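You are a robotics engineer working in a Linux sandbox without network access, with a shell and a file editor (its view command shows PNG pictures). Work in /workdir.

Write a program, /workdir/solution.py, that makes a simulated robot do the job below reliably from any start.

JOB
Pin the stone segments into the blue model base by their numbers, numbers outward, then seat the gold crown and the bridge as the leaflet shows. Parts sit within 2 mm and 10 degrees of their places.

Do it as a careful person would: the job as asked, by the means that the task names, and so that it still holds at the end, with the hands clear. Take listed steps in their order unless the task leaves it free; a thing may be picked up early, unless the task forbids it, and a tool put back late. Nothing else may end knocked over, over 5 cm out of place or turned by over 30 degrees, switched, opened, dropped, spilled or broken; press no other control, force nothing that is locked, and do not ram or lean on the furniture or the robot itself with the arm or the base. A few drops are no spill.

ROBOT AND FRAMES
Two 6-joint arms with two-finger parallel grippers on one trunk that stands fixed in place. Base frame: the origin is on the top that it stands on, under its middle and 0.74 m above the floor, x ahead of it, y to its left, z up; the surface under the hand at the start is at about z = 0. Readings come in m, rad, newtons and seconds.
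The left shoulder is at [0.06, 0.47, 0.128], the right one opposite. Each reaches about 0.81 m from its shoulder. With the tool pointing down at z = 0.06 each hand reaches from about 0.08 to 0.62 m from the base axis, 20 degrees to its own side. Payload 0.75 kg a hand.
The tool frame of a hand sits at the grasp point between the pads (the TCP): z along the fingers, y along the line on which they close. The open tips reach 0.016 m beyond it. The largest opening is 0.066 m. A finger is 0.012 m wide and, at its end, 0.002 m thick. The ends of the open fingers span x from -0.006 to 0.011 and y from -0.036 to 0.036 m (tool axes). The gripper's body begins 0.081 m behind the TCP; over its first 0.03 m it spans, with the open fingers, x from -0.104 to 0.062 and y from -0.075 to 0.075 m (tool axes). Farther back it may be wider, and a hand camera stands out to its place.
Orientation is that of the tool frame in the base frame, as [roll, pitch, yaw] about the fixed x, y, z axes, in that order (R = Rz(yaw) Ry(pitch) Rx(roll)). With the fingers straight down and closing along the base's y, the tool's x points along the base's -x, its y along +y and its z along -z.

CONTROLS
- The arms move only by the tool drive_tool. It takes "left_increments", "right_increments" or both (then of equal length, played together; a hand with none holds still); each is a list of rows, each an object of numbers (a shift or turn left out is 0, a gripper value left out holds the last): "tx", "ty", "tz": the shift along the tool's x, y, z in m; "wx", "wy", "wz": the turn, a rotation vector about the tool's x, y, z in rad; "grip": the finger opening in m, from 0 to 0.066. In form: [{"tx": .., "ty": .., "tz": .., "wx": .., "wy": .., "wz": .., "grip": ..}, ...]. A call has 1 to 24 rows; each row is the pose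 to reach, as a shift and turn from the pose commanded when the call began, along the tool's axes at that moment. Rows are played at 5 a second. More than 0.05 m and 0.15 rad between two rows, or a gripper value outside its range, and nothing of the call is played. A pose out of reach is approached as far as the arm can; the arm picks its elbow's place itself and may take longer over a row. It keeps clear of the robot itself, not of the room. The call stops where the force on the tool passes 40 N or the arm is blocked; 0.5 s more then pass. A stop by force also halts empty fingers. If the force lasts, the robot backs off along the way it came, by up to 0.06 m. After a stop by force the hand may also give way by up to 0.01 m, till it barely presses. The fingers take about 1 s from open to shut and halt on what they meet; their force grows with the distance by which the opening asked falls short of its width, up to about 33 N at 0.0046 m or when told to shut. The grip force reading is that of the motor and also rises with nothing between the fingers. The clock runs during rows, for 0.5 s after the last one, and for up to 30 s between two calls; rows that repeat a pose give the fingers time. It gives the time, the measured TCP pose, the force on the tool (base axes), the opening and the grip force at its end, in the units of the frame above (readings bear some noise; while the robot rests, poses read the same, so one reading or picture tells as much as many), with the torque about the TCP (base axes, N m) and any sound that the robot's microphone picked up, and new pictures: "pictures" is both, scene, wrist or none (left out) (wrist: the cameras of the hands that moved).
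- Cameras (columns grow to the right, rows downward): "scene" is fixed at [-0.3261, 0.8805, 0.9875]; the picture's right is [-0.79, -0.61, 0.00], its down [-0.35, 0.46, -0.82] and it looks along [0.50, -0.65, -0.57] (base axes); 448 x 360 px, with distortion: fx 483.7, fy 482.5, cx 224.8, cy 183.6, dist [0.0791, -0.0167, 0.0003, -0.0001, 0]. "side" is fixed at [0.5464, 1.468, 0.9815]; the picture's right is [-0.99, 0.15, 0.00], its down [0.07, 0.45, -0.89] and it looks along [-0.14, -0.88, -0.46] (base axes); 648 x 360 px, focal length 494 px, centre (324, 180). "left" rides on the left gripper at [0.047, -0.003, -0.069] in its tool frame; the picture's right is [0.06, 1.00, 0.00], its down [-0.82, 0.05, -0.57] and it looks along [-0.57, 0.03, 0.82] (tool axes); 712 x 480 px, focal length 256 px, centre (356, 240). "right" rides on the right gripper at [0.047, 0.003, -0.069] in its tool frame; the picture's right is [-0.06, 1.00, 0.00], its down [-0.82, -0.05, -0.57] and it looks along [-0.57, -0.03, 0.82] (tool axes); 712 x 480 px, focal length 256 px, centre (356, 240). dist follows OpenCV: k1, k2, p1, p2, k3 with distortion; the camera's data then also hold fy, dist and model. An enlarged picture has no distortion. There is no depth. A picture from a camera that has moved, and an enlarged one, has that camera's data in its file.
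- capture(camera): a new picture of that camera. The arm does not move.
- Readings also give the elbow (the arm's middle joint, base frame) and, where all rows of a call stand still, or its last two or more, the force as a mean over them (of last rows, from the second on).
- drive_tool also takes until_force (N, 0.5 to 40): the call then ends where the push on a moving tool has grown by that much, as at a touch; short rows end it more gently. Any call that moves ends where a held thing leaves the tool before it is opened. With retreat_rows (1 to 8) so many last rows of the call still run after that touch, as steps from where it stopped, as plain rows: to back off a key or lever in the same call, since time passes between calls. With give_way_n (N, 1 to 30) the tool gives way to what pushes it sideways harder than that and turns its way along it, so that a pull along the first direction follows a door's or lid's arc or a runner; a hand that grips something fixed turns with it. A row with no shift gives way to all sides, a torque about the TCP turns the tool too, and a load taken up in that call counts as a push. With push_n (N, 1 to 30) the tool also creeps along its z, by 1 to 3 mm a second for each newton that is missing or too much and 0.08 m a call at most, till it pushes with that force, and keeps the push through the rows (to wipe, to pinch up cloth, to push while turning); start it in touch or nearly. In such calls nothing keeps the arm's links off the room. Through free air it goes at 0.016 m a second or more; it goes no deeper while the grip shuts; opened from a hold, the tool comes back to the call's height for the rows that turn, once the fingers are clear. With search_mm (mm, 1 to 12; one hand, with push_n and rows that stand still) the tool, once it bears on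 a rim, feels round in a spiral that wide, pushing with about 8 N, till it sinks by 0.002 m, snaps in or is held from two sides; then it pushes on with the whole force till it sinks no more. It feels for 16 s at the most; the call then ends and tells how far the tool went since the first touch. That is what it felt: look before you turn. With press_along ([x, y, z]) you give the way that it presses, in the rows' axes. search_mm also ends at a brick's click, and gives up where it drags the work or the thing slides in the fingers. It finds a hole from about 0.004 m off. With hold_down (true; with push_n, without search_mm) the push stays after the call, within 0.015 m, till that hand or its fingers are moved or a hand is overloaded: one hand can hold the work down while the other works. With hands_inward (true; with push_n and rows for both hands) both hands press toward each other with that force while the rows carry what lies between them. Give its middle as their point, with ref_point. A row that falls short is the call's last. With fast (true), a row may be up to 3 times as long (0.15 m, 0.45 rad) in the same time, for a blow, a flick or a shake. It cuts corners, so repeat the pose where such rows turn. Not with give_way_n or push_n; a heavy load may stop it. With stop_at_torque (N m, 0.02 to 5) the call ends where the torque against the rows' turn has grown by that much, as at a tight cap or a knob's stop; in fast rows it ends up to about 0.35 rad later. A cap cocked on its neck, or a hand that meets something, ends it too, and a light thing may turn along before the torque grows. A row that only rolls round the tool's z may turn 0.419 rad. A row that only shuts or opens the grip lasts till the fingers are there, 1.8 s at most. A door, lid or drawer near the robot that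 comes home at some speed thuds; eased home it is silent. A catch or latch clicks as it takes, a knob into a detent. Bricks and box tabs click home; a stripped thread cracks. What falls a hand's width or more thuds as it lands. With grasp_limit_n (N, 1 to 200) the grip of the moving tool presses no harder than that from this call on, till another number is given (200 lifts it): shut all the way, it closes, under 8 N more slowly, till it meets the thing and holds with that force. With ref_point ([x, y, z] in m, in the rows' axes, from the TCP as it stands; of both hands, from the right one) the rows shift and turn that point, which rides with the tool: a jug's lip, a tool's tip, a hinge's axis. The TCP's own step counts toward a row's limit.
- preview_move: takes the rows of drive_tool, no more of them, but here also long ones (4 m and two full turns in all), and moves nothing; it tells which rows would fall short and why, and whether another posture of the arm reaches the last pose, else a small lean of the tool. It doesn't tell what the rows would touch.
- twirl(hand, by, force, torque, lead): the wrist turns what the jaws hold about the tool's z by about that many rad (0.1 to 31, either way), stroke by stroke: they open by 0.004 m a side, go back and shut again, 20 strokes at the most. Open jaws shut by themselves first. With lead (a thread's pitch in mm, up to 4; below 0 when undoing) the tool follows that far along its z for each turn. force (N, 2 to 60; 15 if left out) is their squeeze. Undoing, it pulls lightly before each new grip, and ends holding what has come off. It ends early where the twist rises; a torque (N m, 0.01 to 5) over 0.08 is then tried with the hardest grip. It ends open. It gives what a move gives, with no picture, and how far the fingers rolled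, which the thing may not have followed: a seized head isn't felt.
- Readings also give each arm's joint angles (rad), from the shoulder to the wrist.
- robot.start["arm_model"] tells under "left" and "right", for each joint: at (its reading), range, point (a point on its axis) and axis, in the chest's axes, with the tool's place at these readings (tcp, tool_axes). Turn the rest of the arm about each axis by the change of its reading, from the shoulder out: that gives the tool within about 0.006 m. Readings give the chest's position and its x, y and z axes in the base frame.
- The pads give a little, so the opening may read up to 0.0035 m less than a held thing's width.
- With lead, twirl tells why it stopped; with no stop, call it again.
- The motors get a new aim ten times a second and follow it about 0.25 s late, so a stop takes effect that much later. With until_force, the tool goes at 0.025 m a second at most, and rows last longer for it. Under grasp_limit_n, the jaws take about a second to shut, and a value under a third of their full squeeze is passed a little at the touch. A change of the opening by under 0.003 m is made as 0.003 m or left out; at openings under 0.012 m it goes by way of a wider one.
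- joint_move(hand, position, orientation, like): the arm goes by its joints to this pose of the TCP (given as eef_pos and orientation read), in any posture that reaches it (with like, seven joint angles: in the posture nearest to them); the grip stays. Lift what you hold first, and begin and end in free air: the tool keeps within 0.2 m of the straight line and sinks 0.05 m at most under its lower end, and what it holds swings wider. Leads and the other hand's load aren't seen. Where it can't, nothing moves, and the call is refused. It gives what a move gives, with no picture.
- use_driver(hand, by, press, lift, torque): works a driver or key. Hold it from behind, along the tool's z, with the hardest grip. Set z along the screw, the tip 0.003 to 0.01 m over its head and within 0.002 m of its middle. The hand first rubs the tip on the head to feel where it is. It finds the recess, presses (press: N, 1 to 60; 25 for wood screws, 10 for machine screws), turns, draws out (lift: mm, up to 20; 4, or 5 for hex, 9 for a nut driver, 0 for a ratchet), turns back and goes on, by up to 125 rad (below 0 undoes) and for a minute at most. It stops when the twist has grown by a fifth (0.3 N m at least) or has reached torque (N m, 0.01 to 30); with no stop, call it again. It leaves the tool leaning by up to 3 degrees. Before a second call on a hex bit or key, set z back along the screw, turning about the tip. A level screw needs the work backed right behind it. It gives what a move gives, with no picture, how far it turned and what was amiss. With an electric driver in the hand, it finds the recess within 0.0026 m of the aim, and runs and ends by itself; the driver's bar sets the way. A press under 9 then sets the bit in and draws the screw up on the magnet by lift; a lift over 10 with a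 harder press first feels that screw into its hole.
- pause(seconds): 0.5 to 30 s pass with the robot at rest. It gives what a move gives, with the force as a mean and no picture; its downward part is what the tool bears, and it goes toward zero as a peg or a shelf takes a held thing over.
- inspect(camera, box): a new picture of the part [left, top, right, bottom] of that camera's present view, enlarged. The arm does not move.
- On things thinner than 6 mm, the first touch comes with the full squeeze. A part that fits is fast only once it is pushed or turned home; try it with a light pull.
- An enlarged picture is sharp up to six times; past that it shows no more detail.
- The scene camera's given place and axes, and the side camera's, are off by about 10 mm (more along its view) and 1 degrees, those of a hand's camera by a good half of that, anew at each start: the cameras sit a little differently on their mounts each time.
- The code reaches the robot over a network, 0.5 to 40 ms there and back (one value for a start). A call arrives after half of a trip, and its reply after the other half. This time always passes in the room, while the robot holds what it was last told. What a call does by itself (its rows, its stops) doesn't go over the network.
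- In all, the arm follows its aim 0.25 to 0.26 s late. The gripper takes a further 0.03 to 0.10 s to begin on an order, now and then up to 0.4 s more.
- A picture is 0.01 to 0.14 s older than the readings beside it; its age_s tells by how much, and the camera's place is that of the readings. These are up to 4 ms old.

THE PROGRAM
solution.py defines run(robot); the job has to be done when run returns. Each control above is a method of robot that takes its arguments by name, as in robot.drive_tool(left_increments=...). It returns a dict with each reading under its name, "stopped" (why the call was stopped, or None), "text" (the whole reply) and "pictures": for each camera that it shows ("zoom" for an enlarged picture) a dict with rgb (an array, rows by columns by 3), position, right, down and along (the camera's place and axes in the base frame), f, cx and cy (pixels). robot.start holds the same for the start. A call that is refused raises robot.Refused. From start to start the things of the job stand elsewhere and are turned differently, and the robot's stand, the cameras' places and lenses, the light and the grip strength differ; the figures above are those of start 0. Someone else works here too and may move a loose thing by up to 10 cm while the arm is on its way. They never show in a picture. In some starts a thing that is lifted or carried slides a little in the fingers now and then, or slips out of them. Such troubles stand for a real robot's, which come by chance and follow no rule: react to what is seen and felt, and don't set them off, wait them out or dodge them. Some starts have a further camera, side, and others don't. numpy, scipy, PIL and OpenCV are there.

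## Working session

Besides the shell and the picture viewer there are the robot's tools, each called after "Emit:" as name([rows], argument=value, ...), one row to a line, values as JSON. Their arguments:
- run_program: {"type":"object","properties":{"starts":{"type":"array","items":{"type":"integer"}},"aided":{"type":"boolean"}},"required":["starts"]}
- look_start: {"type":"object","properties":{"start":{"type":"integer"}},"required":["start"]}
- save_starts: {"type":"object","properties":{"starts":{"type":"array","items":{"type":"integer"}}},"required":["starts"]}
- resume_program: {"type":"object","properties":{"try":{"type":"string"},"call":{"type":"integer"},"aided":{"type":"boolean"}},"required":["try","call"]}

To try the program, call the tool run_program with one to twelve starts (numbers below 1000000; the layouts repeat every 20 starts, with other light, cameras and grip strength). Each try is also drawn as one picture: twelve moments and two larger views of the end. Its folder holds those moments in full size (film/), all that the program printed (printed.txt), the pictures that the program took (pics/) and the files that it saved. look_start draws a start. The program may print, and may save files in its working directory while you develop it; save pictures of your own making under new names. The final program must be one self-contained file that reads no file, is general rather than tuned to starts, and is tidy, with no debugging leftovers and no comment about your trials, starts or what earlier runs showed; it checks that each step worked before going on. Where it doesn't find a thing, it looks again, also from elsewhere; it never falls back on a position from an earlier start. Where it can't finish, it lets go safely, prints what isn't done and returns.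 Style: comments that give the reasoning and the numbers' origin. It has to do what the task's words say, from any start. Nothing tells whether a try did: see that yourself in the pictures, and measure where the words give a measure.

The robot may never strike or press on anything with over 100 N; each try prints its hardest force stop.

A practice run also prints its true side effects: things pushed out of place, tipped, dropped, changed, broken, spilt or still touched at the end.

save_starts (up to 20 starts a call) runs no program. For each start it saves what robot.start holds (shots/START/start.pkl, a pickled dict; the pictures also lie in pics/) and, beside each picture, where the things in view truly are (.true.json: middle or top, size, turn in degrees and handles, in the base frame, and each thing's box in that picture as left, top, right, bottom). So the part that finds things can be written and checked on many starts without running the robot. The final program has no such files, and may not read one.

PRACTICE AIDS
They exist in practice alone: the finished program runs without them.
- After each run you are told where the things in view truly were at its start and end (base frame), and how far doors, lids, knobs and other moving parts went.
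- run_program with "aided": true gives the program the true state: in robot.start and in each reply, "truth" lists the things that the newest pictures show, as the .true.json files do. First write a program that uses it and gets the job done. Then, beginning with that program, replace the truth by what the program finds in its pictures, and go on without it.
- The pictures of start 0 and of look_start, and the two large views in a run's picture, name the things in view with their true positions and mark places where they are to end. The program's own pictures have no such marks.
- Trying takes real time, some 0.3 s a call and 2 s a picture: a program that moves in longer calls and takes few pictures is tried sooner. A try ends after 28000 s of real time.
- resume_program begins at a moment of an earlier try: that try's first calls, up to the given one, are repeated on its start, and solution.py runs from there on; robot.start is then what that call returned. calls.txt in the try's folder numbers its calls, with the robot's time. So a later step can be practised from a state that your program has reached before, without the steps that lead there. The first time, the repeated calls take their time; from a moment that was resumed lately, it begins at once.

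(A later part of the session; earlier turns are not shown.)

```bash
cd /workdir/dev/src && cat e_vision.py f_colours.py g_arm.py
```

```text
# ---------------------------------------------------------------------------
# Pictures, and fitting a model's edges to them
# ---------------------------------------------------------------------------

class Picture:
    """A picture of the hand camera and the camera's pose (x right, y down, z along)."""

    def __init__(self, data, pose):
        self.raw = data["rgb"]
        self.rgb = cv2.GaussianBlur(data["rgb"].astype(np.float32), (0, 0), 0.8)
        self.size = np.array(self.rgb.shape[1::-1])
        self.f, self.centre = data["f"], np.array([data["cx"], data["cy"]]) - 0.5
        self.pose = pose

    @property
    def eye(self):
        return self.pose[:3, 3]

    def pixels(self, points):
        local = (points - self.eye) @ self.pose[:3, :3]
        return self.centre + self.f * local[..., :2] / np.maximum(local[..., 2:], 1e-3)

    def rays(self, pixels):
        flat = (np.asarray(pixels, float) - self.centre) / self.f
        return np.concatenate([flat, np.ones_like(flat[..., :1])], -1) @ self.pose[:3, :3].T

    def at_height(self, pixels, height):
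        rays = self.rays(pixels)
        return self.eye + rays * (height - self.eye[2]) / np.minimum(rays[..., 2:], -1e-3)

    def scale_at(self, point):
        """Pixels per metre at a point."""
        return self.f / ((point - self.eye) @ self.pose[:3, 2])

    def holds(self, pixels, border=0):
        return ((pixels >= border) & (pixels <= self.size - 1 - border)).all(-1)


def sample(image, pixels):
    pixels = pixels.astype(np.float32)
    return cv2.remap(image, pixels[..., 0], pixels[..., 1], cv2.INTER_LINEAR, borderMode=cv2.BORDER_REPLICATE)


def spread(distance, angle):
    """A pose's covariance from standard deviations (each one number, or one per axis)."""
    return np.diag(np.concatenate([np.broadcast_to(distance, 3), np.broadcast_to(angle, 3)]) ** 2)


@dataclass
class Fit:
    """A pose with its covariance; `match` is the share of the model's edges that were found."""
    pose: np.ndarray
    cov: np.ndarray
    match: float = 0.0
    count: int = 0


class EdgeSearch:
    """The colour steps in a picture across the edges that a shape shows in a pose."""

    def __init__(self, picture, shape, pose, blockers):
        shown, across = shape.shown_edges(carry(inverse(pose), picture.eye))
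        points = carry(pose, shape.points[shown])
        keep = picture.holds(picture.pixels(points), 3)
        for blocker in blockers:
            back = inverse(blocker.pose)
            for loft in blocker.shape.lofts:
                keep[keep] = ~hidden_by(loft, carry(back, picture.eye), carry(back, points[keep]), 0.5 * MM)
        self.picture, self.shown = picture, shown[keep]
        self.local, self.trust = shape.points[self.shown], shape.trust[self.shown]
        self.pixels = picture.pixels(points[keep])
        sight = unit(points[keep] - picture.eye)
        across = across[keep] @ pose[:3, :3].T
        across -= sight * (across * sight).sum(1, keepdims=True)
        self.normals = unit((across @ picture.pose[:3, :3])[:, :2])

    def scan(self, reach):
        """Finds the steps within so many pixels of each sample."""
        steps = np.arange(-reach - 2, reach + 3.0)
        line = self.pixels[:, None] + steps[:, None] * self.normals[:, None]
        along = (self.normals[:, ::-1] * (1, -1))[:, None]
        colour = sum(sample(self.picture.rgb, line + k * along) for k in (-2, 0, 2)) / 3
        slope = np.linalg.norm(colour[:, 2:] - colour[:, :-2], axis=2)
        before, here, after = slope[:, :-2], slope[:, 1:-1], slope[:, 2:]
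        # A step counts in full from about a tenth of the brightness on; 2 grey levels are grain.
        contrast = np.maximum(here - 2, 0) / (colour[:, 2:-2].mean(2) + 15)
        self.strength = np.where((here >= before) & (here > after), contrast / (contrast + 0.08), 0)
        self.offsets = steps[2:-2] + np.clip(0.5 * (before - after) / np.minimum(before - 2 * here + after, -1e-6), -1, 1)

    def motion(self, pose):
        """How far each sample lies across its edge in a pose, and the Jacobian of that."""
        picture = self.picture
        points = carry(pose, self.local)
        pixels = picture.pixels(points)
        depth = (points - picture.eye) @ picture.pose[:3, 2]
        inward = -(self.normals * (pixels - picture.centre)).sum(1)
        pull = np.column_stack([picture.f * self.normals, inward]) / depth[:, None] @ picture.pose[:3, :3].T
        return ((pixels - self.pixels) * self.normals).sum(1), np.hstack([pull, np.cross(points - pose[:3, 3], pull)])

    def nearest(self, moved, width):
        """For each sample, the way to the best step about so many pixels off, and its weight."""
        miss = self.offsets - moved[:, None]
        worth = self.strength * np.exp(-0.5 * (miss / width) ** 2)
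        best = worth.argmax(1)
        rows = np.arange(len(best))
        return miss[rows, best], worth[rows, best]

    def best_slide(self, reach):
        """The shift in the picture that lays the most samples on steps."""
        blur = max(1.0, reach / 12)
        worth = cv2.GaussianBlur(self.strength.astype(np.float32), (0, 0), blur, sigmaY=0.01)
        grid = np.arange(-reach, reach + 0.1, blur)
        slides = np.array([s for s in product(grid, grid) if np.hypot(*s) <= reach])
        column = np.round(slides @ self.normals.T).astype(int) + reach
        total = worth[np.arange(len(worth)), column] @ self.trust
        return slides[np.argmax(total * np.exp(-0.15 * (slides ** 2).sum(1) / reach ** 2))]


def fit_edges(picture, shape, prior, blockers=(), start=None, width=None):
    """The likeliest pose of a shape, given a prior Fit and the edges in a picture.

    Blockers are the Things that may stand in front of it. The search begins at `start`
    and so many pixels wide, if these are given; else as the prior tells.
    """
    pose = prior.pose if start is None else start
    knowledge = np.linalg.inv(prior.cov)
    scale = picture.scale_at(pose[:3, 3])
    # Edges are found to half a pixel, and the models hold to about 0.08 mm.
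    noise = np.hypot(0.5, 0.08 * MM * scale)
    cov = prior.cov
    for _ in range(3):
        search = EdgeSearch(picture, shape, pose, blockers)
        if len(search.shown) < 12:
            return Fit(prior.pose, prior.cov)
        moved, jacobian = search.motion(pose)
        if width is None:
            doubt = np.sqrt(np.einsum("ni,ij,nj->n", jacobian, cov, jacobian)).mean()
            width = np.clip(doubt, 2 * noise, 30)
            if start is None and doubt > 3 * noise:
                reach = int(min(3 * doubt, 90))
                search.scan(reach)
                slide = picture.pose[:3, :2] @ search.best_slide(reach) / scale
                pose = nudged(pose, np.r_[slide, 0, 0, 0])
                width = max(0.35 * width, 2 * noise)
                continue
        search.scan(int(3 * width + 2))
        for _ in range(7):
            moved, jacobian = search.motion(pose)
            miss, worth = search.nearest(moved, width)
            # Neighbouring samples share their errors, so a whole outline counts as about 40.
            weight = worth * search.trust / np.hypot(noise, 0.3 * width) ** 2 * min(0.3, 80 / len(miss))
            cov = np.linalg.inv(knowledge + jacobian.T @ (weight[:, None] * jacobian))
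            pose = nudged(pose, cov @ (jacobian.T @ (weight * miss) + knowledge @ step_between(pose, prior.pose)))
            width = max(0.8 * width, 1.5 * noise)
    worth = search.nearest(search.motion(pose)[0], 1.5 * noise)[1]
    return Fit(pose, cov, np.average(np.minimum(worth / 0.4, 1), weights=search.trust), len(worth))


# ---------------------------------------------------------------------------
# Colours, told apart by their tint against the table's, which cancels the light's cast
# ---------------------------------------------------------------------------

def tints(rgb):
    """The logarithms of red over green and of blue over green."""
    logs = np.log(rgb + 4)
    return np.stack([logs[..., 0] - logs[..., 1], logs[..., 2] - logs[..., 1]], -1)


def outline_mask(picture, points, grow=0):
    """The pixels within the convex outline of points."""
    mask = np.zeros(picture.size[::-1], np.uint8)
    outline = cv2.convexHull(np.clip(picture.pixels(points) * 8, -1e5, 1e5).round().astype(np.int32))
    cv2.fillConvexPoly(mask, outline, 1, shift=3)
    if grow:
        cv2.polylines(mask, [outline], True, 1, int(2 * grow), shift=3)
    return mask > 0


def regions(mask, least=1):
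    """The pixels (column, row) of each connected region of a mask, the largest first."""
    count, labels, stats, _ = cv2.connectedComponentsWithStats(mask.astype(np.uint8))
    found = []
    for label in sorted(range(1, count), key=lambda i: -stats[i, 4]):
        left, top, width, height, area = stats[label]
        if area >= least:
            found.append(np.argwhere(labels[top:top + height, left:left + width] == label)[:, ::-1] + (left, top))
    return found


def all_pixels(picture):
    return np.stack(np.meshgrid(*map(np.arange, picture.size)), -1)


def opened(mask, size=3):
    return cv2.morphologyEx(mask.astype(np.uint8), cv2.MORPH_OPEN, np.ones((size, size), np.uint8)) > 0


def hand_mask(picture):
    """The pixels that the fingers cover, with a wide rim."""
    mask = np.zeros(picture.size[::-1], bool)
    for loft in hand_shape(round(picture.opening, 3)).lofts:
        mask |= outline_mask(picture, carry(picture.hand, loft.corners), 3 * MM * picture.f / 0.1)
    return mask


def table_tint(picture):
    """The middle tint of the table, which fills most of the ground in front of the robot."""
    ground = picture.at_height(all_pixels(picture), 0)
    near = (abs(ground[..., :2] - (0.25, -0.25)) < (0.13, 0.25)).all(-1) & ~hand_mask(picture)
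    return np.median(tints(picture.rgb[near]), axis=0)


class Colours:
    """A picture's pixels by kind.

    Against the table, grey and white are tinted about (0.12, 0.05), the stone (0.35, -0.38),
    brass (0.25, -0.65), gold (0.3, -1.1), the stumps (0.9, 0) and the base (-0.15, 0.25).
    """

    def __init__(self, picture, tint):
        self.picture = picture
        red, blue = self.red, self.blueness = np.moveaxis(tints(picture.rgb) - tint, -1, 0)
        self.free = ~hand_mask(picture)
        self.bright = picture.rgb.max(2)
        greenish = self.free & (np.hypot(red + 0.03, blue + 0.01) < 0.095)
        self.level = np.percentile(self.bright[greenish], 70) if greenish.sum() > 500 else np.median(self.bright)
        self.table = greenish & (self.bright > 0.3 * self.level)
        self.warm = (red - blue > 0.36) & (self.bright > 0.15 * self.level)
        self.blue = self.free & (blue - red > 0.25) & (red < -0.03) & (self.bright > 0.3 * self.level)
        grey = self.free & ~self.table & (np.hypot(red - 0.13, blue - 0.03) < 0.17)
        self.pale = grey & (self.bright > 0.85 * self.level)
        self.dark = grey & ~self.pale


# ---------------------------------------------------------------------------
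# The arm: calibrated readings, and moves that allow for the joints' friction
# ---------------------------------------------------------------------------

class Trouble(Exception):
    """A step has not worked; the caller looks again and plans anew."""


def read_tool(reply):
    pose = shift(*reply["right_eef_pos"])
    pose[:3, :3] = Rotation.from_euler("xyz", reply["right_orientation"]).as_matrix()
    return pose


def read_camera(data):
    pose = shift(*data["position"])
    pose[:3, :3] = Rotation.from_matrix(np.column_stack([data["right"], data["down"], data["along"]])).as_matrix()
    return pose


def straight(start, end, spacing=4 * MM):
    """Poses on the straight way from start to end, both included."""
    step = step_between(start, end)
    count = int(max(np.linalg.norm(step[:3]) / spacing, np.linalg.norm(step[3:]) / 0.05)) + 2
    return np.array([nudged(start, share * step) for share in np.linspace(0, 1, count)])


class Arm:
    # A joint moves only when its aim leads it by so much (rad): backward in the first row,
    # forward in the second. These were read in small steps to and fro, and are adapted on the way.
    LEADS = np.array([[-3.0, -18.0, -6.5, -2.5, -6.0, -3.5], [3.0, 11.0, 6.5, 2.5, 5.0, 3.5]]) * 1e-3
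    # The shoulder's leads change with the arm's reach beyond 0.3 m, in rad per metre.
    LEADS_BY_REACH = np.array([[0, -0.07, 0, 0, 0, 0], [0, -0.02, 0, 0, 0, 0]])
    # Every step of a joint scatters by about this much, so smaller ones are not worth making.
    LEAST_STEP = np.array([0.8, 1.0, 1.0, 1.2, 1.2, 2.0]) * 1e-3

    def __init__(self, robot):
        self.robot = robot
        self.offsets = np.zeros(6)
        self.note(robot.start)
        self.lens = robot.start["pictures"]["right"]
        self.given_camera = self.camera = inverse(read_tool(robot.start)) @ read_camera(self.lens)
        self.grip = WIDE_OPEN
        self.learnt = np.zeros((2, 6))
        self.aim = self.reading + self.leads(self.reading).mean(0)

    def leads(self, joints):
        _, _, wrist, tool = link_poses(joints)
        reach = np.linalg.norm((0.7 * wrist + 0.3 * tool)[..., :2, 3] - SHOULDER[:2], axis=-1)
        return self.LEADS + self.learnt + self.LEADS_BY_REACH * (reach - 0.3)[..., None, None]

    def note(self, reply):
        self.reply = reply
        self.reading = joints_for(read_tool(reply))
        self.opening = reply["right_gripper_width"]

    @property
    def joints(self):
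        return self.reading + self.offsets

    @property
    def pose(self):
        return link_poses(self.joints)[3]

    def camera_pose(self, reading):
        return link_poses(reading + self.offsets)[3] @ self.camera

    def send(self, aims, **options):
        """Plays joint aims as rows; returns why the robot stopped, if it did."""
        for first in range(0, len(aims), 24):
            poses = inverse(link_poses(self.aim)[3]) @ link_poses(aims[first:first + 24])[3]
            rows = [dict(zip(("tx", "ty", "tz", "wx", "wy", "wz"), step.tolist()), grip=float(self.grip))
                    for step in step_between(np.eye(4), poses)]
            self.note(self.robot.drive_tool(right_increments=rows, **options))
            self.aim = aims[first:first + 24][-1]
            if self.reply["stopped"]:
                self.aim = self.reading + self.leads(self.reading).mean(0)
                return self.reply["stopped"]
        return None

    def rows_along(self, aims, pace):
        """Aims on the way through the given ones, at most `pace` metres (and 0.13 rad) apart."""
        aims = np.vstack([self.aim, aims])
        fine = np.concatenate([np.linspace(a, b, 2 + int(abs(b - a).max() / 0.01))[1:] for a, b in zip(aims, aims[1:])])
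        fine = np.vstack([self.aim, fine])
        poses = link_poses(fine)[3]
        distance, angle = gap_between(poses[:-1], poses[1:])
        progress = np.r_[0, np.cumsum(np.maximum(distance / pace, angle / 0.13) + 1e-9)]
        marks = np.linspace(0, progress[-1], int(progress[-1]) + 2)[1:]
        return np.column_stack([np.interp(marks, progress, column) for column in fine.T])

    def follow(self, path, pace=0.04, learn=True, **options):
        """Moves through true joint angles, with aims that lead the joints as friction needs."""
        before = self.reading
        goals = np.asarray(path) - self.offsets
        steps = np.diff(np.vstack([before, goals]), axis=0)
        driven = np.where(len(goals) > 1, abs(steps) > 1e-4, abs(steps) > self.LEAST_STEP)
        leads = self.leads(goals)
        aims = goals + np.where(driven, np.where(steps > 0, leads[:, 1], leads[:, 0]), leads.mean(1))
        # The joints get time to arrive; the last row then eases off, lest they creep on.
        rows = np.vstack([self.rows_along(aims, pace), aims[-1], aims[-1], goals[-1] + leads[-1].mean(0)])
        stopped = self.send(rows, **options)
        if learn and not stopped:
            way = np.sign(steps[-1]) * driven[-1]
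            change = (0.4 * (goals[-1] - self.reading) * abs(way)).clip(-0.006, 0.006)
            # A part of it holds for the other way too: the middle between the leads drifts.
            self.learnt += change * np.where(way == np.array([[-1], [1]]), 1.0, 0.7)
        return stopped

    def settle(self, goal, frame, tolerance, tries=8):
        """Corrects the pose until a frame that rides on the hand is within a tolerance on each of its axes."""
        for _ in range(tries):
            if (abs((inverse(goal @ frame) @ self.pose @ frame)[:3, 3]) < tolerance).all():
                return True
            if self.follow([joints_for(goal)]):
                break
        return False

    def set_grip(self, opening, **options):
        self.grip = opening
        self.send(np.array([self.aim, self.aim]), **options)

    def look(self, points=None):
        """A new picture, enlarged (six times at most) to what holds the given points."""
        if points is None:
            data = self.robot.capture(camera="right")["pictures"]["right"]
        else:
            whole = Picture(self.lens, self.camera_pose(self.reading))
            pixels = whole.pixels(np.asarray(points))
            half = np.clip((np.ptp(pixels, axis=0) / whole.size).max() / 2, 1 / 12, 1 / 2) * whole.size
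            middle = np.clip((pixels.min(0) + pixels.max(0)) / 2, half, whole.size - half)
            frame = np.r_[middle - half, middle + half].round().astype(int).tolist()
            data = self.robot.inspect(camera="right", box=frame)["pictures"]["zoom"]
        picture = Picture(data, self.camera_pose(self.reading))
        picture.reading, picture.opening, picture.hand = self.reading, self.opening, self.pose
        return picture
```

```bash
cd /workdir/dev/src && cat h_room.py i_calibration.py j_survey.py m_job.py
```

```text
# ---------------------------------------------------------------------------
# Moving about without touching anything
# ---------------------------------------------------------------------------

def orientations(yaws, pitches, rolls):
    """Every orientation of a hand that points down, turned and leant by the given angles."""
    yaw, pitch, roll = np.array(list(product(yaws, pitches, rolls))).T
    return turn("z", yaw) @ turn("y", pitch) @ turn("x", roll) @ FINGERS_DOWN


def within_limits(joints):
    return ((joints > JOINT_LOW) & (joints < JOINT_HIGH)).all(-1)


def bearing(point):
    """The direction in which a point lies from the shoulder."""
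    return np.arctan2(point[1] - SHOULDER[1], point[0] - SHOULDER[0])


class Mover:
    """Plans and makes the arm's free moves among the known things."""

    CRUISE_HEIGHT = 62 * MM     # a finished model is 54 mm tall, and nothing loose is taller

    def __init__(self, arm):
        self.arm = arm
        self.wall = SHOULDER[1] - FOOT_RADIUS   # until it is seen: the arm's foot stands clear of it
        self.leaflets = []
        self.things = []
        self.load = np.zeros((0, 3))            # the corners of what the hand holds, in its axes
        self.refused = np.zeros((0, 6))         # postures that the robot would not take

    def possible(self, joints):
        """Which postures keep the joints in range and the links off the wall."""
        links = np.stack([pose[..., 1, 3] for pose in link_poses(joints)[:3]])
        fresh = (abs(joints[..., None, :] - self.refused).max(-1) > 0.15).all(-1)
        return within_limits(joints) & (links.min(0) > self.wall + LINK_RADIUS) & fresh

    def room(self, joints, opening, ignore=(), load=None):
        """The least room (m) that the hand and its load have in any of these postures."""
        joints = np.atleast_2d(joints)
        if not self.possible(joints).all():
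            return -1.0
        corner, _, _, tool = link_poses(joints)
        points = carry(tool, np.vstack([hand_points(round(opening, 3)), self.load if load is None else load]))
        along = (corner[:, :3, 3] - SHOULDER)[:, None] / UPPER_ARM
        beside = points - SHOULDER - along * ((points - SHOULDER) * along).sum(-1, keepdims=True).clip(0, UPPER_ARM)
        things = [thing for thing in OWN_PARTS + self.leaflets + self.things if thing not in ignore]
        return min(clearance(points, things), points[..., 1].min() - self.wall - 8 * MM,
                   np.linalg.norm(beside, axis=-1).min() - LINK_RADIUS - 10 * MM)

    def lowest(self, pose):
        return carry(pose, np.vstack([hand_points(round(self.arm.grip, 3)), self.load]))[..., 2].min()

    def ways_to(self, goal):
        """Paths of joint angles: up, across and down, ever higher and farther round."""
        here = self.arm.pose
        for extra, detour in product((0, 0.025, 0.06, 0.11), (0, 0.5, 1)):
            up, down = (joints_for(straight(pose, shift(0, 0, extra + max(self.CRUISE_HEIGHT - self.lowest(pose), 0)) @ pose, 0.01))
                        for pose in (here, goal))
            up, down = (path[np.isfinite(path).all(1).cumprod() > 0] for path in (up, down))
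            via = (up[-1] + down[-1]) / 2
            via[1:5] += detour * (HUB_JOINTS - via)[1:5]
            across = [np.linspace(a, b, 3 + int(abs(b - a).max() / 0.06))[1:] for a, b in ((up[-1], via), (via, down[-1]))]
            floor = min(self.lowest(link_poses(path[-1])[3]) for path in (up, down))
            if self.lowest(link_poses(np.vstack(across))[3]) > min(floor, self.CRUISE_HEIGHT) - 4 * MM:
                path = np.vstack([up, *across, down[::-1]])
                yield path[1:][abs(np.diff(path, axis=0)).max(1) > 1e-6]

    def travel(self, goal):
        """Takes the hand to a pose by a way that has room, or no less room than its ends."""
        arm = self.arm
        ends = min(self.room(joints, arm.grip) for joints in (arm.joints, joints_for(goal)))
        for path in self.ways_to(goal):
            # The first few postures only lead away from where the hand is already.
            if self.room(path[min(2, len(path) - 1):], arm.grip) >= np.clip(ends - 1.5 * MM, -3 * MM, 10 * MM):
                stopped = arm.follow(path)
                if stopped or gap_between(arm.pose, goal)[0] > 15 * MM:
                    self.refused = np.vstack([self.refused, path[-1]])
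                    raise Trouble(f"the arm did not arrive: {stopped}")
                return
        raise Trouble("there is no clear way")

    def viewpoints(self, point, sight, distance):
        """Hand poses from which the camera sees a point, as nearly as may be along `sight`."""
        arm = self.arm
        poses = orientations(bearing(point) + np.linspace(-2.9, 2.9, 25), np.arange(-0.9, 0.8, 0.15), (-0.45, 0, 0.45))
        # The point may show anywhere from straight ahead of the camera to between the open fingers.
        aside, farther = np.array(list(product((0.1, 0.3, 0.5), (0, 0.02, 0.05, 0.09)))).T
        lines = np.column_stack([-np.sin(aside), 0 * aside, np.cos(aside)])
        places = arm.camera[:3, 3] + lines * (distance + farther)[:, None]
        poses = np.repeat(poses[:, None], len(lines), 1)
        poses[..., :3, 3] = point - np.einsum("nmij,mj->nmi", poses[..., :3, :3], places)
        sights = np.einsum("nmij,mj->nmi", poses[..., :3, :3], lines)
        joints = joints_for(poses)
        cost = (np.arccos(np.clip(sights @ unit(np.asarray(sight, float)), -1, 1)) + 5 * farther
                + 0.05 * abs(joints - arm.joints).sum(-1) + 0.15 * (1 + poses[..., 2, 2]))
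        usable = self.possible(joints)
        for pose in poses[usable][np.argsort(cost[usable])[:1500]]:
            if self.lowest(pose) > 22 * MM and self.room(joints_for(pose), arm.grip) > 8 * MM:
                yield pose

    def look_from(self, point, sight, distance, subject=None):
        """Moves the camera to see a point, with no other thing in between."""
        others = [thing for thing in self.things + self.leaflets + OWN_PARTS
                  if thing is not subject and thing.distances(point[None], 1.0)[0] > 0]
        failures = 0
        for pose in self.viewpoints(point, sight, distance):
            line = np.linspace(point, (pose @ self.arm.camera)[:3, 3], 40)[3:]
            if all(thing.distances(line, 10 * MM).min() > 3 * MM for thing in others):
                try:
                    return self.travel(pose)
                except Trouble:
                    failures += 1
                    if failures > 4:
                        break
        raise Trouble("there is no place to look from")


def sight_line(azimuth, slant):
    """The direction of a look toward an azimuth, `slant` off straight down."""
    return np.array([np.cos(azimuth) * np.sin(slant), np.sin(azimuth) * np.sin(slant), -np.cos(slant)])


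HUB_JOINTS = joints_for(shift(0.3, -0.27, 0.17) @ turn("z", 0.7) @ FINGERS_DOWN)


# ---------------------------------------------------------------------------
# Calibration: where the camera and the fingers truly are
# ---------------------------------------------------------------------------

def whitened(step, cov):
    return np.linalg.solve(np.linalg.cholesky(cov), step)


def seen_from(pose, fit):
    """A fit in the axes of a pose."""
    back = inverse(pose)
    spin = np.kron(np.eye(2), back[:3, :3])
    return Fit(back @ fit.pose, spin @ fit.cov @ spin.T, fit.match, fit.count)


def calibrate(arm, finger_views, base_views, base):
    """Finds the joints' offsets, the camera's mount and the base's pose.

    The views are Fits in the camera's axes, those of the base with the joints' readings.
    Constant offsets explain the readings' errors to about 0.3 mm and 0.15 degrees.
    Returns the base's pose and each view's misfit.
    """
    def unpack(x):
        return np.r_[0, x[:5]], nudged(arm.given_camera, x[5:11]), shift(*x[11:13], BASE_TOP) @ turn("z", x[13])

    def misfits(x):
        offsets, camera, place = unpack(x)
        # The stated errors: joints some degrees in all, the camera about 6 mm and 0.6 degrees.
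        rows = [x[:5] / (2 * DEG), x[5:8] / (5 * MM), x[8:11] / (0.5 * DEG)]
        rows += [whitened(step_between(inverse(camera), fit.pose), fit.cov + spread(0.15 * MM, 0.1 * DEG))
                 for fit in finger_views]
        rows += [whitened(step_between(inverse(link_poses(reading + offsets)[3] @ camera) @ place, fit.pose),
                          fit.cov + spread(0.3 * MM, 0.15 * DEG)) for reading, fit in base_views]
        return np.concatenate(rows)

    guess = np.r_[arm.offsets[1:], step_between(arm.given_camera, arm.camera), base[:2, 3], heading(base)]
    found = least_squares(misfits, guess, x_scale=0.003, loss="soft_l1", f_scale=2.0)
    arm.offsets, arm.camera, base = unpack(found.x)
    return base, np.linalg.norm(found.fun[11 + 6 * len(finger_views):].reshape(-1, 6), axis=1)


def find_fingers(arm):
    """The hand's pose in the camera's axes, from the fingers' outline; None if it is not clear."""
    shape = fingers(round(arm.opening, 4))
    tips = shape.corners[shape.corners[:, 2] > 0]
    picture = arm.look(carry(arm.pose, np.concatenate([tips + (x, y, 0) for x, y in product((-0.032, 0.018), (-0.025, 0.025))])))
    picture.pose = arm.camera
    dark = (picture.rgb.max(2) < 0.45 * np.percentile(picture.rgb.max(2), 70)).astype(np.float32)
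    # The camera may sit a centimetre off, so the search starts where the fingers cover most that is dark.
    starts = [shift(x, y, z) for x, y in product(np.arange(-16, 16.1, 1.6) * MM, repeat=2) for z in (-5 * MM, 0, 5 * MM)]
    rim = EdgeSearch(picture, shape, np.eye(4), ())
    inward = -rim.normals * 1.2 * MM * picture.scale_at(FINGER_TIP)
    pixels = np.array([picture.pixels(carry(start, rim.local)) for start in starts])
    cover = (sample(dark, pixels + inward) - sample(dark, pixels - inward)) @ rim.trust
    start = starts[np.argmax(cover)]
    fit = fit_edges(picture, shape, Fit(start, spread((2 * MM, 1.5 * MM, 4 * MM), 0.5 * DEG)))
    fit = fit_edges(picture, shape, Fit(fit.pose, spread(6 * MM, 2 * DEG)), start=fit.pose, width=3)
    return seen_from(picture.pose, fit) if fit.match > 0.75 else None


# ---------------------------------------------------------------------------
# Surveying the table in wide pictures
# ---------------------------------------------------------------------------

DIRECTIONS = np.array([np.cos(np.arange(24) * np.pi / 12), np.sin(np.arange(24) * np.pi / 12)])


def match_outlines(shape, poses, sightings):
    """Shifts each pose so that the shape's convex outline suits the pixels seen in some pictures.

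    Returns the shifted poses and their root mean square misfits in metres.
    """
    poses = np.array(poses)
    heights = poses[:, 2, 3].copy()
    for _ in range(2):
        # The height is known to about 2 mm, where an outline's rim is good to 0.5 mm.
        rows, misses = [[0, 0, 0.25]], [0.25 * (heights - poses[:, 2, 3])[:, None]]
        middle = carry(poses, shape.middle).mean(0)
        for picture, pixels in sightings:
            scale = picture.scale_at(middle)
            reach = (picture.pixels(carry(poses, shape.corners)) @ DIRECTIONS).max(1)
            misses.append(((pixels @ DIRECTIONS).max(0) + 0.4 - reach) / scale)
            rows += list(((picture.pixels(middle + MM * np.eye(3)) - picture.pixels(middle)) @ DIRECTIONS).T / (scale * MM))
        rows, misses = np.array(rows), np.hstack(misses)
        steps = misses @ np.linalg.pinv(rows).T
        poses[:, :3, 3] += steps
    return poses, np.sqrt(((misses - steps @ rows.T) ** 2).mean(1))


def rim_of(pixels):
    return cv2.convexHull(pixels.astype(np.float32))[:, 0]


def ground_area(picture, pixels, height):
    return cv2.contourArea(rim_of(picture.at_height(rim_of(pixels), height)[:, :2].clip(-1.5, 1.5)))


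def covered(picture, things, grow=2):
    """The pixels that things take up."""
    mask = np.zeros(picture.size[::-1], bool)
    for thing in things:
        for loft in thing.shape.lofts:
            corners = carry(thing.pose, np.vstack([loft.outer_corners, loft.samples[:, :3]]))
            ahead = (corners - picture.eye) @ picture.pose[:3, 2] > 0.03
            if ahead.sum() > 2:
                mask |= outline_mask(picture, corners[ahead], grow)
    return mask


def find_base(colours, leaflets):
    """The Fit of the base in a picture, else only the middle of what may be the base, else None."""
    picture, guess = colours.picture, None
    for pixels in regions(opened(colours.blue & ~covered(picture, leaflets)), 60)[:4]:
        middle = picture.at_height(pixels.mean(0), BASE_TOP)
        # The block's top has 56 square cm; the other model's blue frame lies beyond the mast.
        if not 15e-4 < ground_area(picture, pixels, BASE_TOP) < 110e-4 or middle[1] > 0.12:
            continue
        guess = middle if guess is None else guess
        poses, misfits = match_outlines(BLUE_BLOCK, shift(*middle) @ turn("z", np.arange(90) * 4 * DEG), [(picture, rim_of(pixels))])
        lowest = np.flatnonzero((misfits <= np.roll(misfits, 1)) & (misfits < np.roll(misfits, -1)))
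        for index in lowest[np.argsort(misfits[lowest])][:3]:
            fit = fit_base(picture, poses[index], [], spread((2 * MM, 2 * MM, 6 * MM), 2.5 * DEG))
            if fit:
                return fit
    return guess


def hand_in(picture):
    return Thing(hand_shape(round(picture.opening, 3)), picture.hand)


def fit_base(picture, guess, blockers, doubt):
    """What one picture alone tells of the base's pose; None if it is not near the guess."""
    blockers = [hand_in(picture), *blockers]
    fit = fit_edges(picture, BASE_FACE, Fit(guess, doubt), blockers)
    fit = fit_edges(picture, BASE_FACE, Fit(fit.pose, spread(10 * MM, 5 * DEG)), blockers, fit.pose, 2)
    return fit if fit.match > 0.8 and fit.count > 120 else None


def find_wall(views):
    """How far the table reaches to the right (its least y), less a margin."""
    sides = []
    for colours in views:
        ground = colours.picture.at_height(np.argwhere(opened(colours.table, 5))[:, ::-1], 0)
        sides += list(ground[(ground[:, 0] > 0.15) & (ground[:, 0] < 0.45), 1])
    sides = np.sort(sides)
    # The table goes on without a break; what lies beyond a gap is not table.
    thin = np.flatnonzero(sides[40:] - sides[:-40] > 6 * MM)
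    thin = thin[sides[thin] < SHOULDER[1]]
    return sides[thin[-1] + 40 if len(thin) else 0] + 3 * MM


LEAFLET_WIDTH, LEAFLET_HEIGHT, LEAFLET_LEAN = 0.42, 0.27, 0.5     # an A3 sheet, 63 degrees steep


def leaflet_foot(colours, pixels):
    """The length and the pose (x away from the robot) of the edge on which a sheet stands."""
    rim = rim_of(colours.picture.at_height(pixels, 0)[:, :2].clip(-1.5, 1.5))
    rim = cv2.approxPolyDP(rim, 3 * MM, True)[:, 0]
    best = 0, None
    for start, end in zip(rim, np.roll(rim, -1, axis=0)):
        length = np.linalg.norm(end - start)
        pose = shift(*(start + end) / 2, 0) @ turn("z", np.arctan2(end[0] - start[0], start[1] - end[1]))
        if pose[0, 0] > 0.7 and length > best[0] and pose[0, 3] < 0.7:
            before = colours.picture.pixels(carry(pose, np.linspace((-0.012, -length / 2, 0), (-0.012, length / 2, 0), 30)))
            if sample(colours.table.astype(np.float32), before[None]).mean() > 0.3:
                best = length, pose
    return best


def find_leaflets(views, margin):
    """The wedges that the large pale sheets take up."""
    sheets = []
    for colours in views:
        paper = cv2.morphologyEx(colours.pale.astype(np.uint8), cv2.MORPH_CLOSE, np.ones((5, 5), np.uint8))
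        sheets += [(colours.picture, pixels, *leaflet_foot(colours, pixels)) for pixels in regions(opened(paper), 400)
                   if ground_area(colours.picture, pixels, 0) > 0.016]
    sheets.sort(key=lambda sheet: -sheet[2])
    leaflets = []
    while sheets and sheets[0][2] > 0.06:
        pose, span, others = sheets[0][3], np.zeros(2), []
        for sheet in sheets:
            eye, rays = carry(inverse(pose), sheet[0].eye), sheet[0].rays(sheet[1]) @ pose[:3, :3]
            slope = np.array([1, 0, -LEAFLET_LEAN])
            along = eye[1] - rays[:, 1] * (eye @ slope) / np.maximum(rays @ slope, 1e-3)
            wider = np.array([min(span[0], np.percentile(along, 0.5)), max(span[1], np.percentile(along, 99.5))])
            if np.ptp(wider) < LEAFLET_WIDTH + 0.05 or sheet is sheets[0]:
                span = wider
            else:
                others.append(sheet)
        # What has not been seen of it may be on either side.
        span += np.array([-1, 1]) * max(LEAFLET_WIDTH - np.ptp(span), 0)
        profile = np.array([(0, 0), (LEAFLET_LEAN * LEAFLET_HEIGHT, LEAFLET_HEIGHT), (0.2, 0)])
        wedge = Loft([[(x / MM, y / MM, z / MM) for x, z in profile] for y in span], "white", spacing=30)
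        leaflets.append(Thing(Shape([wedge]), pose, margin))
        sheets = others
    return leaflets


class Plan:
    """A map of the table from above, in cells of a millimetre."""
    CORNER, SIZE = np.array([-0.08, -0.70]), (640, 900)

    def __init__(self, views, hiding):
        self.views = views
        self.cells = np.stack(np.meshgrid(*map(np.arange, self.SIZE)), -1) * MM + self.CORNER
        self.clear = [colours.free & ~covered(colours.picture, hiding) for colours in views]

    def share(self, kind, height):
        """For each cell at a height, the share of the views that show a kind of colour; NaN if none see it."""
        points = np.dstack([self.cells, np.full(self.cells.shape[:2], height)])
        votes = voters = 0
        for colours, clear in zip(self.views, self.clear):
            pixels = colours.picture.pixels(points)
            near = np.linalg.norm(points - colours.picture.eye, axis=-1) < 0.5
            seen = sample(clear.astype(np.float32), pixels) * colours.picture.holds(pixels) * near
            votes, voters = votes + seen * sample(getattr(colours, kind).astype(np.float32), pixels), voters + seen
        return votes / np.where(voters > 0.5, voters, np.nan)

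    def bars(self, kind, height):
        """The pose (x lengthwise), length and width of each patch of a colour at a height."""
        mask = cv2.morphologyEx((self.share(kind, height) > 0.6).astype(np.uint8), cv2.MORPH_CLOSE, np.ones((5, 5), np.uint8))
        for cells in regions(opened(mask, 7), 1200):
            middle, sides, angle = cv2.minAreaRect(cells.astype(np.float32))
            angle += 90 * (sides[0] < sides[1])
            yield (shift(*(np.array(middle) * MM + self.CORNER), height) @ turn("z", angle * DEG),
                   max(sides) * MM, min(sides) * MM)

    def racks(self):
        return [Thing(rack, pose) for pose, length, width in self.bars("pale", RACK_TOP) for rack in RACKS
                if abs(length - rack.length) < 14 * MM and abs(width - 40 * MM) < 10 * MM]

    def stands(self):
        return [Thing(STAND, pose) for pose, length, width in self.bars("dark", STAND_TOP)
                if abs(length - 100 * MM) < 14 * MM and abs(width - 40 * MM) < 12 * MM]

    def spots(self):
        """Where there are things of the stone's or the gold's colour, and of about a part's size."""
        found = []
        for colours, clear in zip(self.views, self.clear):
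            picture = colours.picture
            for pixels in regions(cv2.dilate((colours.warm & clear).astype(np.uint8), np.ones((3, 3), np.uint8)), 30):
                middle = picture.at_height(pixels.mean(0), 12 * MM)
                area = len(pixels) / picture.scale_at(middle) ** 2
                slant = np.linalg.norm((middle - picture.eye)[:2]) / picture.eye[2]
                red, blue = (np.median(tint[pixels[:, 1], pixels[:, 0]]) for tint in (colours.red, colours.blueness))
                if 0.6e-4 < area < 16e-4 and slant < 1.3 and red < 0.6 and blue < -0.15:
                    found.append((slant, middle))
        spots = []
        # The steepest view places a thing best; in a slanting one it shifts with its height.
        for slant, middle in sorted(found, key=lambda spot: spot[0]):
            if all(np.linalg.norm(middle - other) > (14 + 14 * slant) * MM for other in spots):
                spots.append(middle)
        return spots


# ---------------------------------------------------------------------------
# The job
# ---------------------------------------------------------------------------

class Job:
    def __init__(self, robot):
        self.arm = Arm(robot)
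        self.mover = Mover(self.arm)
        self.tint = None
        self.base = None
        self.overviews = []

    def colours(self, picture):
        return Colours(picture, self.tint)

    def overview(self):
        picture = self.arm.look()
        self.overviews.append(picture)
        return picture

    def locate_base(self):
        """Looks over the table from above until something like the base shows; returns its middle."""
        for x, y, z, yaw, pitch in ((0.27, -0.27, 0.27, 0, 0.15), (0.27, -0.15, 0.27, 0, 0.0), (0.22, -0.22, 0.22, 0.3, 0.5),
                                    (0.28, -0.36, 0.26, 0, 0.2), (0.26, -0.05, 0.26, 0, 0.3)):
            self.mover.travel(shift(x, y, z) @ turn("z", yaw) @ turn("y", pitch) @ FINGERS_DOWN)
            picture = self.overview()
            if self.tint is None:
                self.tint = table_tint(picture)
            # Before the calibration, places may be 25 mm off.
            self.mover.leaflets = find_leaflets([self.colours(view) for view in self.overviews], 25 * MM)
            found = find_base(self.colours(picture), self.mover.leaflets)
            if found is not None and self.mover.leaflets:
                return found.pose[:3, 3] if isinstance(found, Fit) else found
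        raise Trouble("the base was not found")

    def calibrate(self):
        """Looks at the fingers, and at the base from all round, until the views agree."""
        arm, mover = self.arm, self.mover
        middle = self.locate_base()
        finger_views, base_views, base = [], [], None
        for opening in (0.022, 0.046, 0.03, 0.056, 0.016, 0.04):
            arm.set_grip(opening)
            fit = find_fingers(arm)
            if fit:
                finger_views.append(fit)
                arm.camera = inverse(fit.pose)
            elif opening != 0.022:
                mover.look_from(middle + (0, 0, 0.05), sight_line(1000 * opening, 0.3), 0.2)
            if len(finger_views) == 2:
                break
        else:
            raise Trouble("the fingers could not be made out")
        arm.set_grip(WIDE_OPEN)
        # Each view bends the joints differently: yaw of the hand, its lean, and the camera's distance.
        for count, (yaw, pitch, roll, distance) in enumerate(3 * [
                (0, 0.2, 0, 0.2), (1.2, -0.3, 0.2, 0.17), (2.4, 0.3, 0, 0.17), (0, 0.75, 0.3, 0.24), (0, -0.35, 0, 0.17),
                (-1.2, -0.3, -0.2, 0.17), (-2.4, 0.3, 0, 0.17), (-1.3, 0.5, 0.4, 0.2)]):
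            pose = turn("z", bearing(middle) + yaw) @ turn("y", pitch) @ turn("x", roll) @ FINGERS_DOWN
            pose[:3, 3] = middle - pose[:3, :3] @ (arm.camera[:3, 3] + distance * np.array([-0.25, 0, 0.97]))
            if mover.room(joints_for(pose), arm.grip) < 12 * MM or mover.lowest(pose) < 0.07:
                continue
            mover.travel(pose)
            picture = arm.look(middle + np.array(circle(0.06 if len(base_views) > 2 else 0.075, 0)))
            fit = find_base(self.colours(picture), mover.leaflets)
            if not isinstance(fit, Fit):
                middle = self.locate_base() if fit is None else fit
                continue
            if len(base_views) > 2 and np.linalg.norm((fit.pose - base)[:2, 3]) > 12 * MM:
                base_views = []     # it has been moved
            base_views.append((picture.reading, seen_from(picture.pose, fit)))
            base, misfits = calibrate(arm, finger_views, base_views, fit.pose)
            middle = base[:3, 3]
            if count >= 6 and (misfits < 6).sum() >= 5:
                self.base = Thing(BASE, base)
                self.misfits = misfits
                return
        raise Trouble("the views of the base do not agree")

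    def survey(self, twist=0.0):
        """Wide pictures that cover the table between them, as a Plan."""
        arm, mover = self.arm, self.mover
        for x, y in ((0.13, -0.3), (0.3, -0.45), (0.36, -0.2), (0.33, 0.0), (0.14, -0.06)):
            pose = turn("z", twist) @ turn("y", 0.15) @ FINGERS_DOWN
            for x_less, pitch in product((0, 0.03, 0.06), (0, 0.25, -0.25, 0.5)):
                leant = turn("y", pitch) @ pose
                leant[:3, 3] = (x - x_less, y, 0) - leant[:3, :3] @ (arm.camera[:3, 3] + 0.29 * np.array([-0.12, 0, 0.99]))
                if mover.room(joints_for(leant), arm.grip) > 10 * MM:
                    mover.travel(leant)
                    self.overview()
                    break
        for picture in self.overviews:
            picture.pose, picture.hand = arm.camera_pose(picture.reading), link_poses(picture.reading + arm.offsets)[3]
        views = [self.colours(picture) for picture in self.overviews]
        mover.leaflets = find_leaflets(views, 6 * MM)
        mover.wall = min(find_wall(views), SHOULDER[1] - FOOT_RADIUS)
        self.overviews = []
        return Plan(views, mover.leaflets + OWN_PARTS)
```

```bash
cd /workdir/dev && cat dbg.py bundle.py xcommon.py x6.py build.py t_survey.py mont.py
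```

```text
from lib import *
import pickle, json, glob, time
from mont import mont
np.set_printoptions(precision=3, suppress=True, linewidth=200)
def given_pose(c):
    M=np.stack([c['right'],c['down'],c['along']],1); u,s,vt=np.linalg.svd(M); T=np.eye(4); T[:3,:3]=u@vt; T[:3,3]=c['position']; return T
def tool_of(r):
    T=shift(*r['right_eef_pos']); T[:3,:3]=Rotation.from_euler('xyz',r['right_orientation']).as_matrix(); return T
def show(pic,gamma=0.75):
    im=pic.rgb/max(np.percentile(pic.rgb,99.5),30); return np.ascontiguousarray((255*np.clip(im,0,1)**gamma).astype(np.uint8)[...,::-1])
def draw(im,pic,shape,pose,blockers=(),col=(255,0,0)):
    s=EdgeSearch(pic,shape,pose,blockers)
    for u in s.pixels: cv2.circle(im,(int(round(u[0]*4)),int(round(u[1]*4))),4,col,-1,cv2.LINE_AA,2)
    return im
def fmt(T): return '(%7.1f %7.1f %6.1f | %6.1f %6.1f %6.1f)'%(*(T[:3,3]*1000),*Rotation.from_matrix(T[:3,:3]).as_euler('xyz',degrees=True))
def load_run(pat):
    D=pickle.load(open(sorted(glob.glob(f'/workdir/runs/{pat}/log.pkl'))[-1],'rb')); return D
def pic_of(l,D,offsets=None,camera=None):
    offsets=D.get('offsets',np.zeros(6)) if offsets is None else offsets; camera=D.get('camera',D['given']) if camera is None else camera
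    p=Picture(l,link_poses(l['reading']+offsets)[3]@camera); p.reading=l['reading']; p.opening=l['opening']; p.hand=link_poses(l['reading']+offsets)[3]; return p
from dbg import *
def bundle(make, p0, sig, views, widths=(8,6,4,3,2,2,1.5,1.5), common=None, verbose=True, noise=0.7):
    """make(params, key)->Shape. views: dicts with pic, pose, cov (own pose freedom), key, blockers, group.
    common: {group: cov} shared pose freedom. Returns params; updates view['pose']."""
    p=np.array(p0,float); p0=p.copy(); sig=np.broadcast_to(sig,p.shape).astype(float); n=len(p)
    groups=list(common or {})
    N=n+6*len(groups)+6*len(views)
    acc=np.zeros(N)
    Pinv=np.zeros((N,N)); Pinv[:n,:n]=np.diag(1/np.maximum(sig,1e-6)**2)
    for g,k in enumerate(groups): Pinv[n+6*g:n+6*g+6,n+6*g:n+6*g+6]=np.linalg.inv(common[k])
    o=n+6*len(groups)
    for i,v in enumerate(views): Pinv[o+6*i:o+6*i+6,o+6*i:o+6*i+6]=np.linalg.inv(v['cov'])
    for w in widths:
        cache={}
        H=Pinv.copy(); g=-Pinv@acc; ms=[]
        for i,v in enumerate(views):
            key=v.get('key')
            if key not in cache:
                S=make(p,key); D=np.zeros((n,)+S.points.shape)
                for j in range(n):
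                    if sig[j]<1e-5: continue
                    for e in (1e-4,-1e-4,1e-6):
                        q=p.copy(); q[j]+=e; S2=make(q,key)
                        if S2.points.shape==S.points.shape: D[j]=(S2.points-S.points)/e; break
                cache[key]=S,D
            S,D=cache[key]
            s=EdgeSearch(v['pic'],S,v['pose'],v.get('blockers',()))
            if len(s.shown)<10: ms.append(0); continue
            s.scan(int(3*w+2)); moved,Jp=s.motion(v['pose']); miss,worth=s.nearest(moved,w)
            J=np.zeros((len(miss),N))
            J[:,:n]=np.einsum('ni,jni->nj',Jp[:,:3]@v['pose'][:3,:3],D[:,s.shown])
            J[:,o+6*i:o+6*i+6]=Jp
            if v.get('group') in groups: k=groups.index(v['group']); J[:,n+6*k:n+6*k+6]=Jp
            wt=worth*np.maximum(s.trust,0.3*(s.trust>0))/np.hypot(noise,0.3*w)**2*0.3
            H+=J.T@(wt[:,None]*J); g+=J.T@(wt*miss)
            v['match']=np.average(np.minimum(worth/0.4,1),weights=s.trust); ms.append(v['match'])
        C=np.linalg.inv(H); d=C@g; acc+=d; p=p+d[:n]
        for i,v in enumerate(views):
            st=d[o+6*i:o+6*i+6].copy()
            if v.get('group') in groups: k=groups.index(v['group']); st+=d[n+6*k:n+6*k+6]
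            v['pose']=nudged(v['pose'],st)
    if verbose: print('match',np.round(ms,2))
    return p,np.sqrt(np.diag(C)[:n])
import pickle
def pack(p,**kw): return dict(rgb=p.raw,f=p.f,cx=p.centre[0]+.5,cy=p.centre[1]+.5,reading=p.reading,opening=p.opening,**kw)
def logged(J):
    A=J.arm; J.log=[]; J.kind={}; _look=A.look
    def look(points=None):
        p=_look(points); J.log.append(pack(p,**J.kind)); return p
    A.look=look
def dump(J,robot,**kw):
    A=J.arm; pickle.dump(dict(log=J.log,given=A.given_camera,camera=A.camera,offsets=A.offsets,tint=J.tint,base=J.base and J.base.pose,truth=robot.start['truth'],**kw),open('log.pkl','wb'))
def run(robot):
    np.set_printoptions(precision=2, suppress=True, linewidth=200)
    J=Job(robot); logged(J); A=J.arm
    try:
        J.kind=dict(kind='cal'); J.calibrate()
        print('off',A.offsets/DEG,'cam',step_between(A.given_camera,A.camera)*[1e3,1e3,1e3,57.3,57.3,57.3],'mis',J.misfits,J.base.pose[:3,3]*1e3)
        J.kind=dict(kind='survey'); P=J.survey()
        print('wall %.3f'%J.mover.wall,len(J.mover.leaflets),len(P.racks()),len(P.stands()),len(P.spots()))
    finally: dump(J,robot)
import sys,glob,os
d=os.path.dirname(os.path.abspath(__file__))
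src=''.join(open(f).read() for f in sorted(glob.glob(d+'/src/*.py')))
open(d+'/lib.py','w').write(src)
if len(sys.argv)>1:
    extra=''.join('\n\n'+open(f).read() for f in sys.argv[1:] if f!='final')
    open(d+'/../solution.py','w').write(src+extra)
from dbg import *
import sys,os
def truth_of(s):
    T={}
    for f in glob.glob(f'/workdir/shots/{s%20}/pics/*.true.json'):
        for t in json.load(open(f))['things']: T[(t['name'],round(t['centre'][1],1) if t['name'] in('leaflet','die rack') else 0)]=t
    return list(T.values())
def is_part(n): return 'segment' in n or n.endswith(' die')
if __name__=='__main__':
  ims=[]
  for f in sorted(glob.glob(f'/workdir/runs/{sys.argv[1]}/log.pkl')):
    D=pickle.load(open(f,'rb')); s=int(f.split('start')[1].split('/')[0]); T=truth_of(s)
    C=[Colours(pic_of(l,D),D['tint']) for l in D['log'] if l['f']<260]
    t=time.time(); L=find_leaflets(C,.006); P=Plan(C,L+OWN_PARTS); R=P.racks(); S=P.stands(); sp=P.spots(); t=time.time()-t
    miss=[(x['name'],int(1000*min(np.linalg.norm(p[:2]-x['centre'][:2]) for p in sp))) for x in T if is_part(x['name'])]
    print(s,'t %.1f wall %.3f racks %d stands %d spots %d'%(t,find_wall(C),len(R),len(S),len(sp)),[m[1] for m in miss],'base err',(D['base'][:2,3]-T[0]['centre'][:2])*1000 if D['base'] is not None else None)
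    im=np.nan_to_num(np.dstack([P.share('pale',.018),P.share('table',0)*.5,P.share('warm',.008)]),nan=.25); im=np.ascontiguousarray((im*255).astype(np.uint8))
    px=lambda p:tuple(((np.asarray(p)[:2]-P.CORNER)*1000).astype(int).tolist())
    for th in L+R+S+OWN_PARTS[:1]:
        cv2.polylines(im,[cv2.convexHull(np.array([px(c) for c in carry(th.pose,th.shape.corners)]))],True,(0,255,255),2)
    for p in sp: cv2.circle(im,px(p),16,(255,255,255),2)
    for x in T:
        if is_part(x['name']): cv2.circle(im,px(x['centre']),3,(0,255,255),-1)
    cv2.line(im,px((0,find_wall(C))),px((.5,find_wall(C))),(0,255,255),2)
    ims.append(np.ascontiguousarray(im.transpose(1,0,2)[::-1,::-1]))
  cv2.imwrite('/tmp/m.png',mont(ims,3,0.55))
import sys, cv2, numpy as np
def mont(ims, cols, scale=1.0, labels=None):
    ims = [cv2.resize(i, None, fx=scale, fy=scale, interpolation=cv2.INTER_AREA if scale<1 else cv2.INTER_CUBIC) if scale!=1 else i.copy() for i in ims]
    h = max(i.shape[0] for i in ims); w = max(i.shape[1] for i in ims)
    rows = (len(ims)+cols-1)//cols
    out = np.zeros((rows*h, cols*w, 3), np.uint8)
    for k,i in enumerate(ims):
        if i.ndim==2: i = np.dstack([i]*3)
        if labels: 
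            i = np.ascontiguousarray(i); cv2.putText(i, str(labels[k]), (3,14), 0, 0.45, (0,255,255), 1)
        out[k//cols*h:k//cols*h+i.shape[0], k%cols*w:k%cols*w+i.shape[1]] = i
    return out
if __name__=='__main__':
    out, cols, scale, rot = sys.argv[1], int(sys.argv[2]), float(sys.argv[3]), int(sys.argv[4])
    fs = sys.argv[5:]
    ims = [cv2.imread(f) for f in fs]
    if rot: ims = [i[::-1,::-1].copy() for i in ims]
    cv2.imwrite(out, mont(ims, cols, scale, [f.split('/')[-1][:-4] for f in fs]))
```

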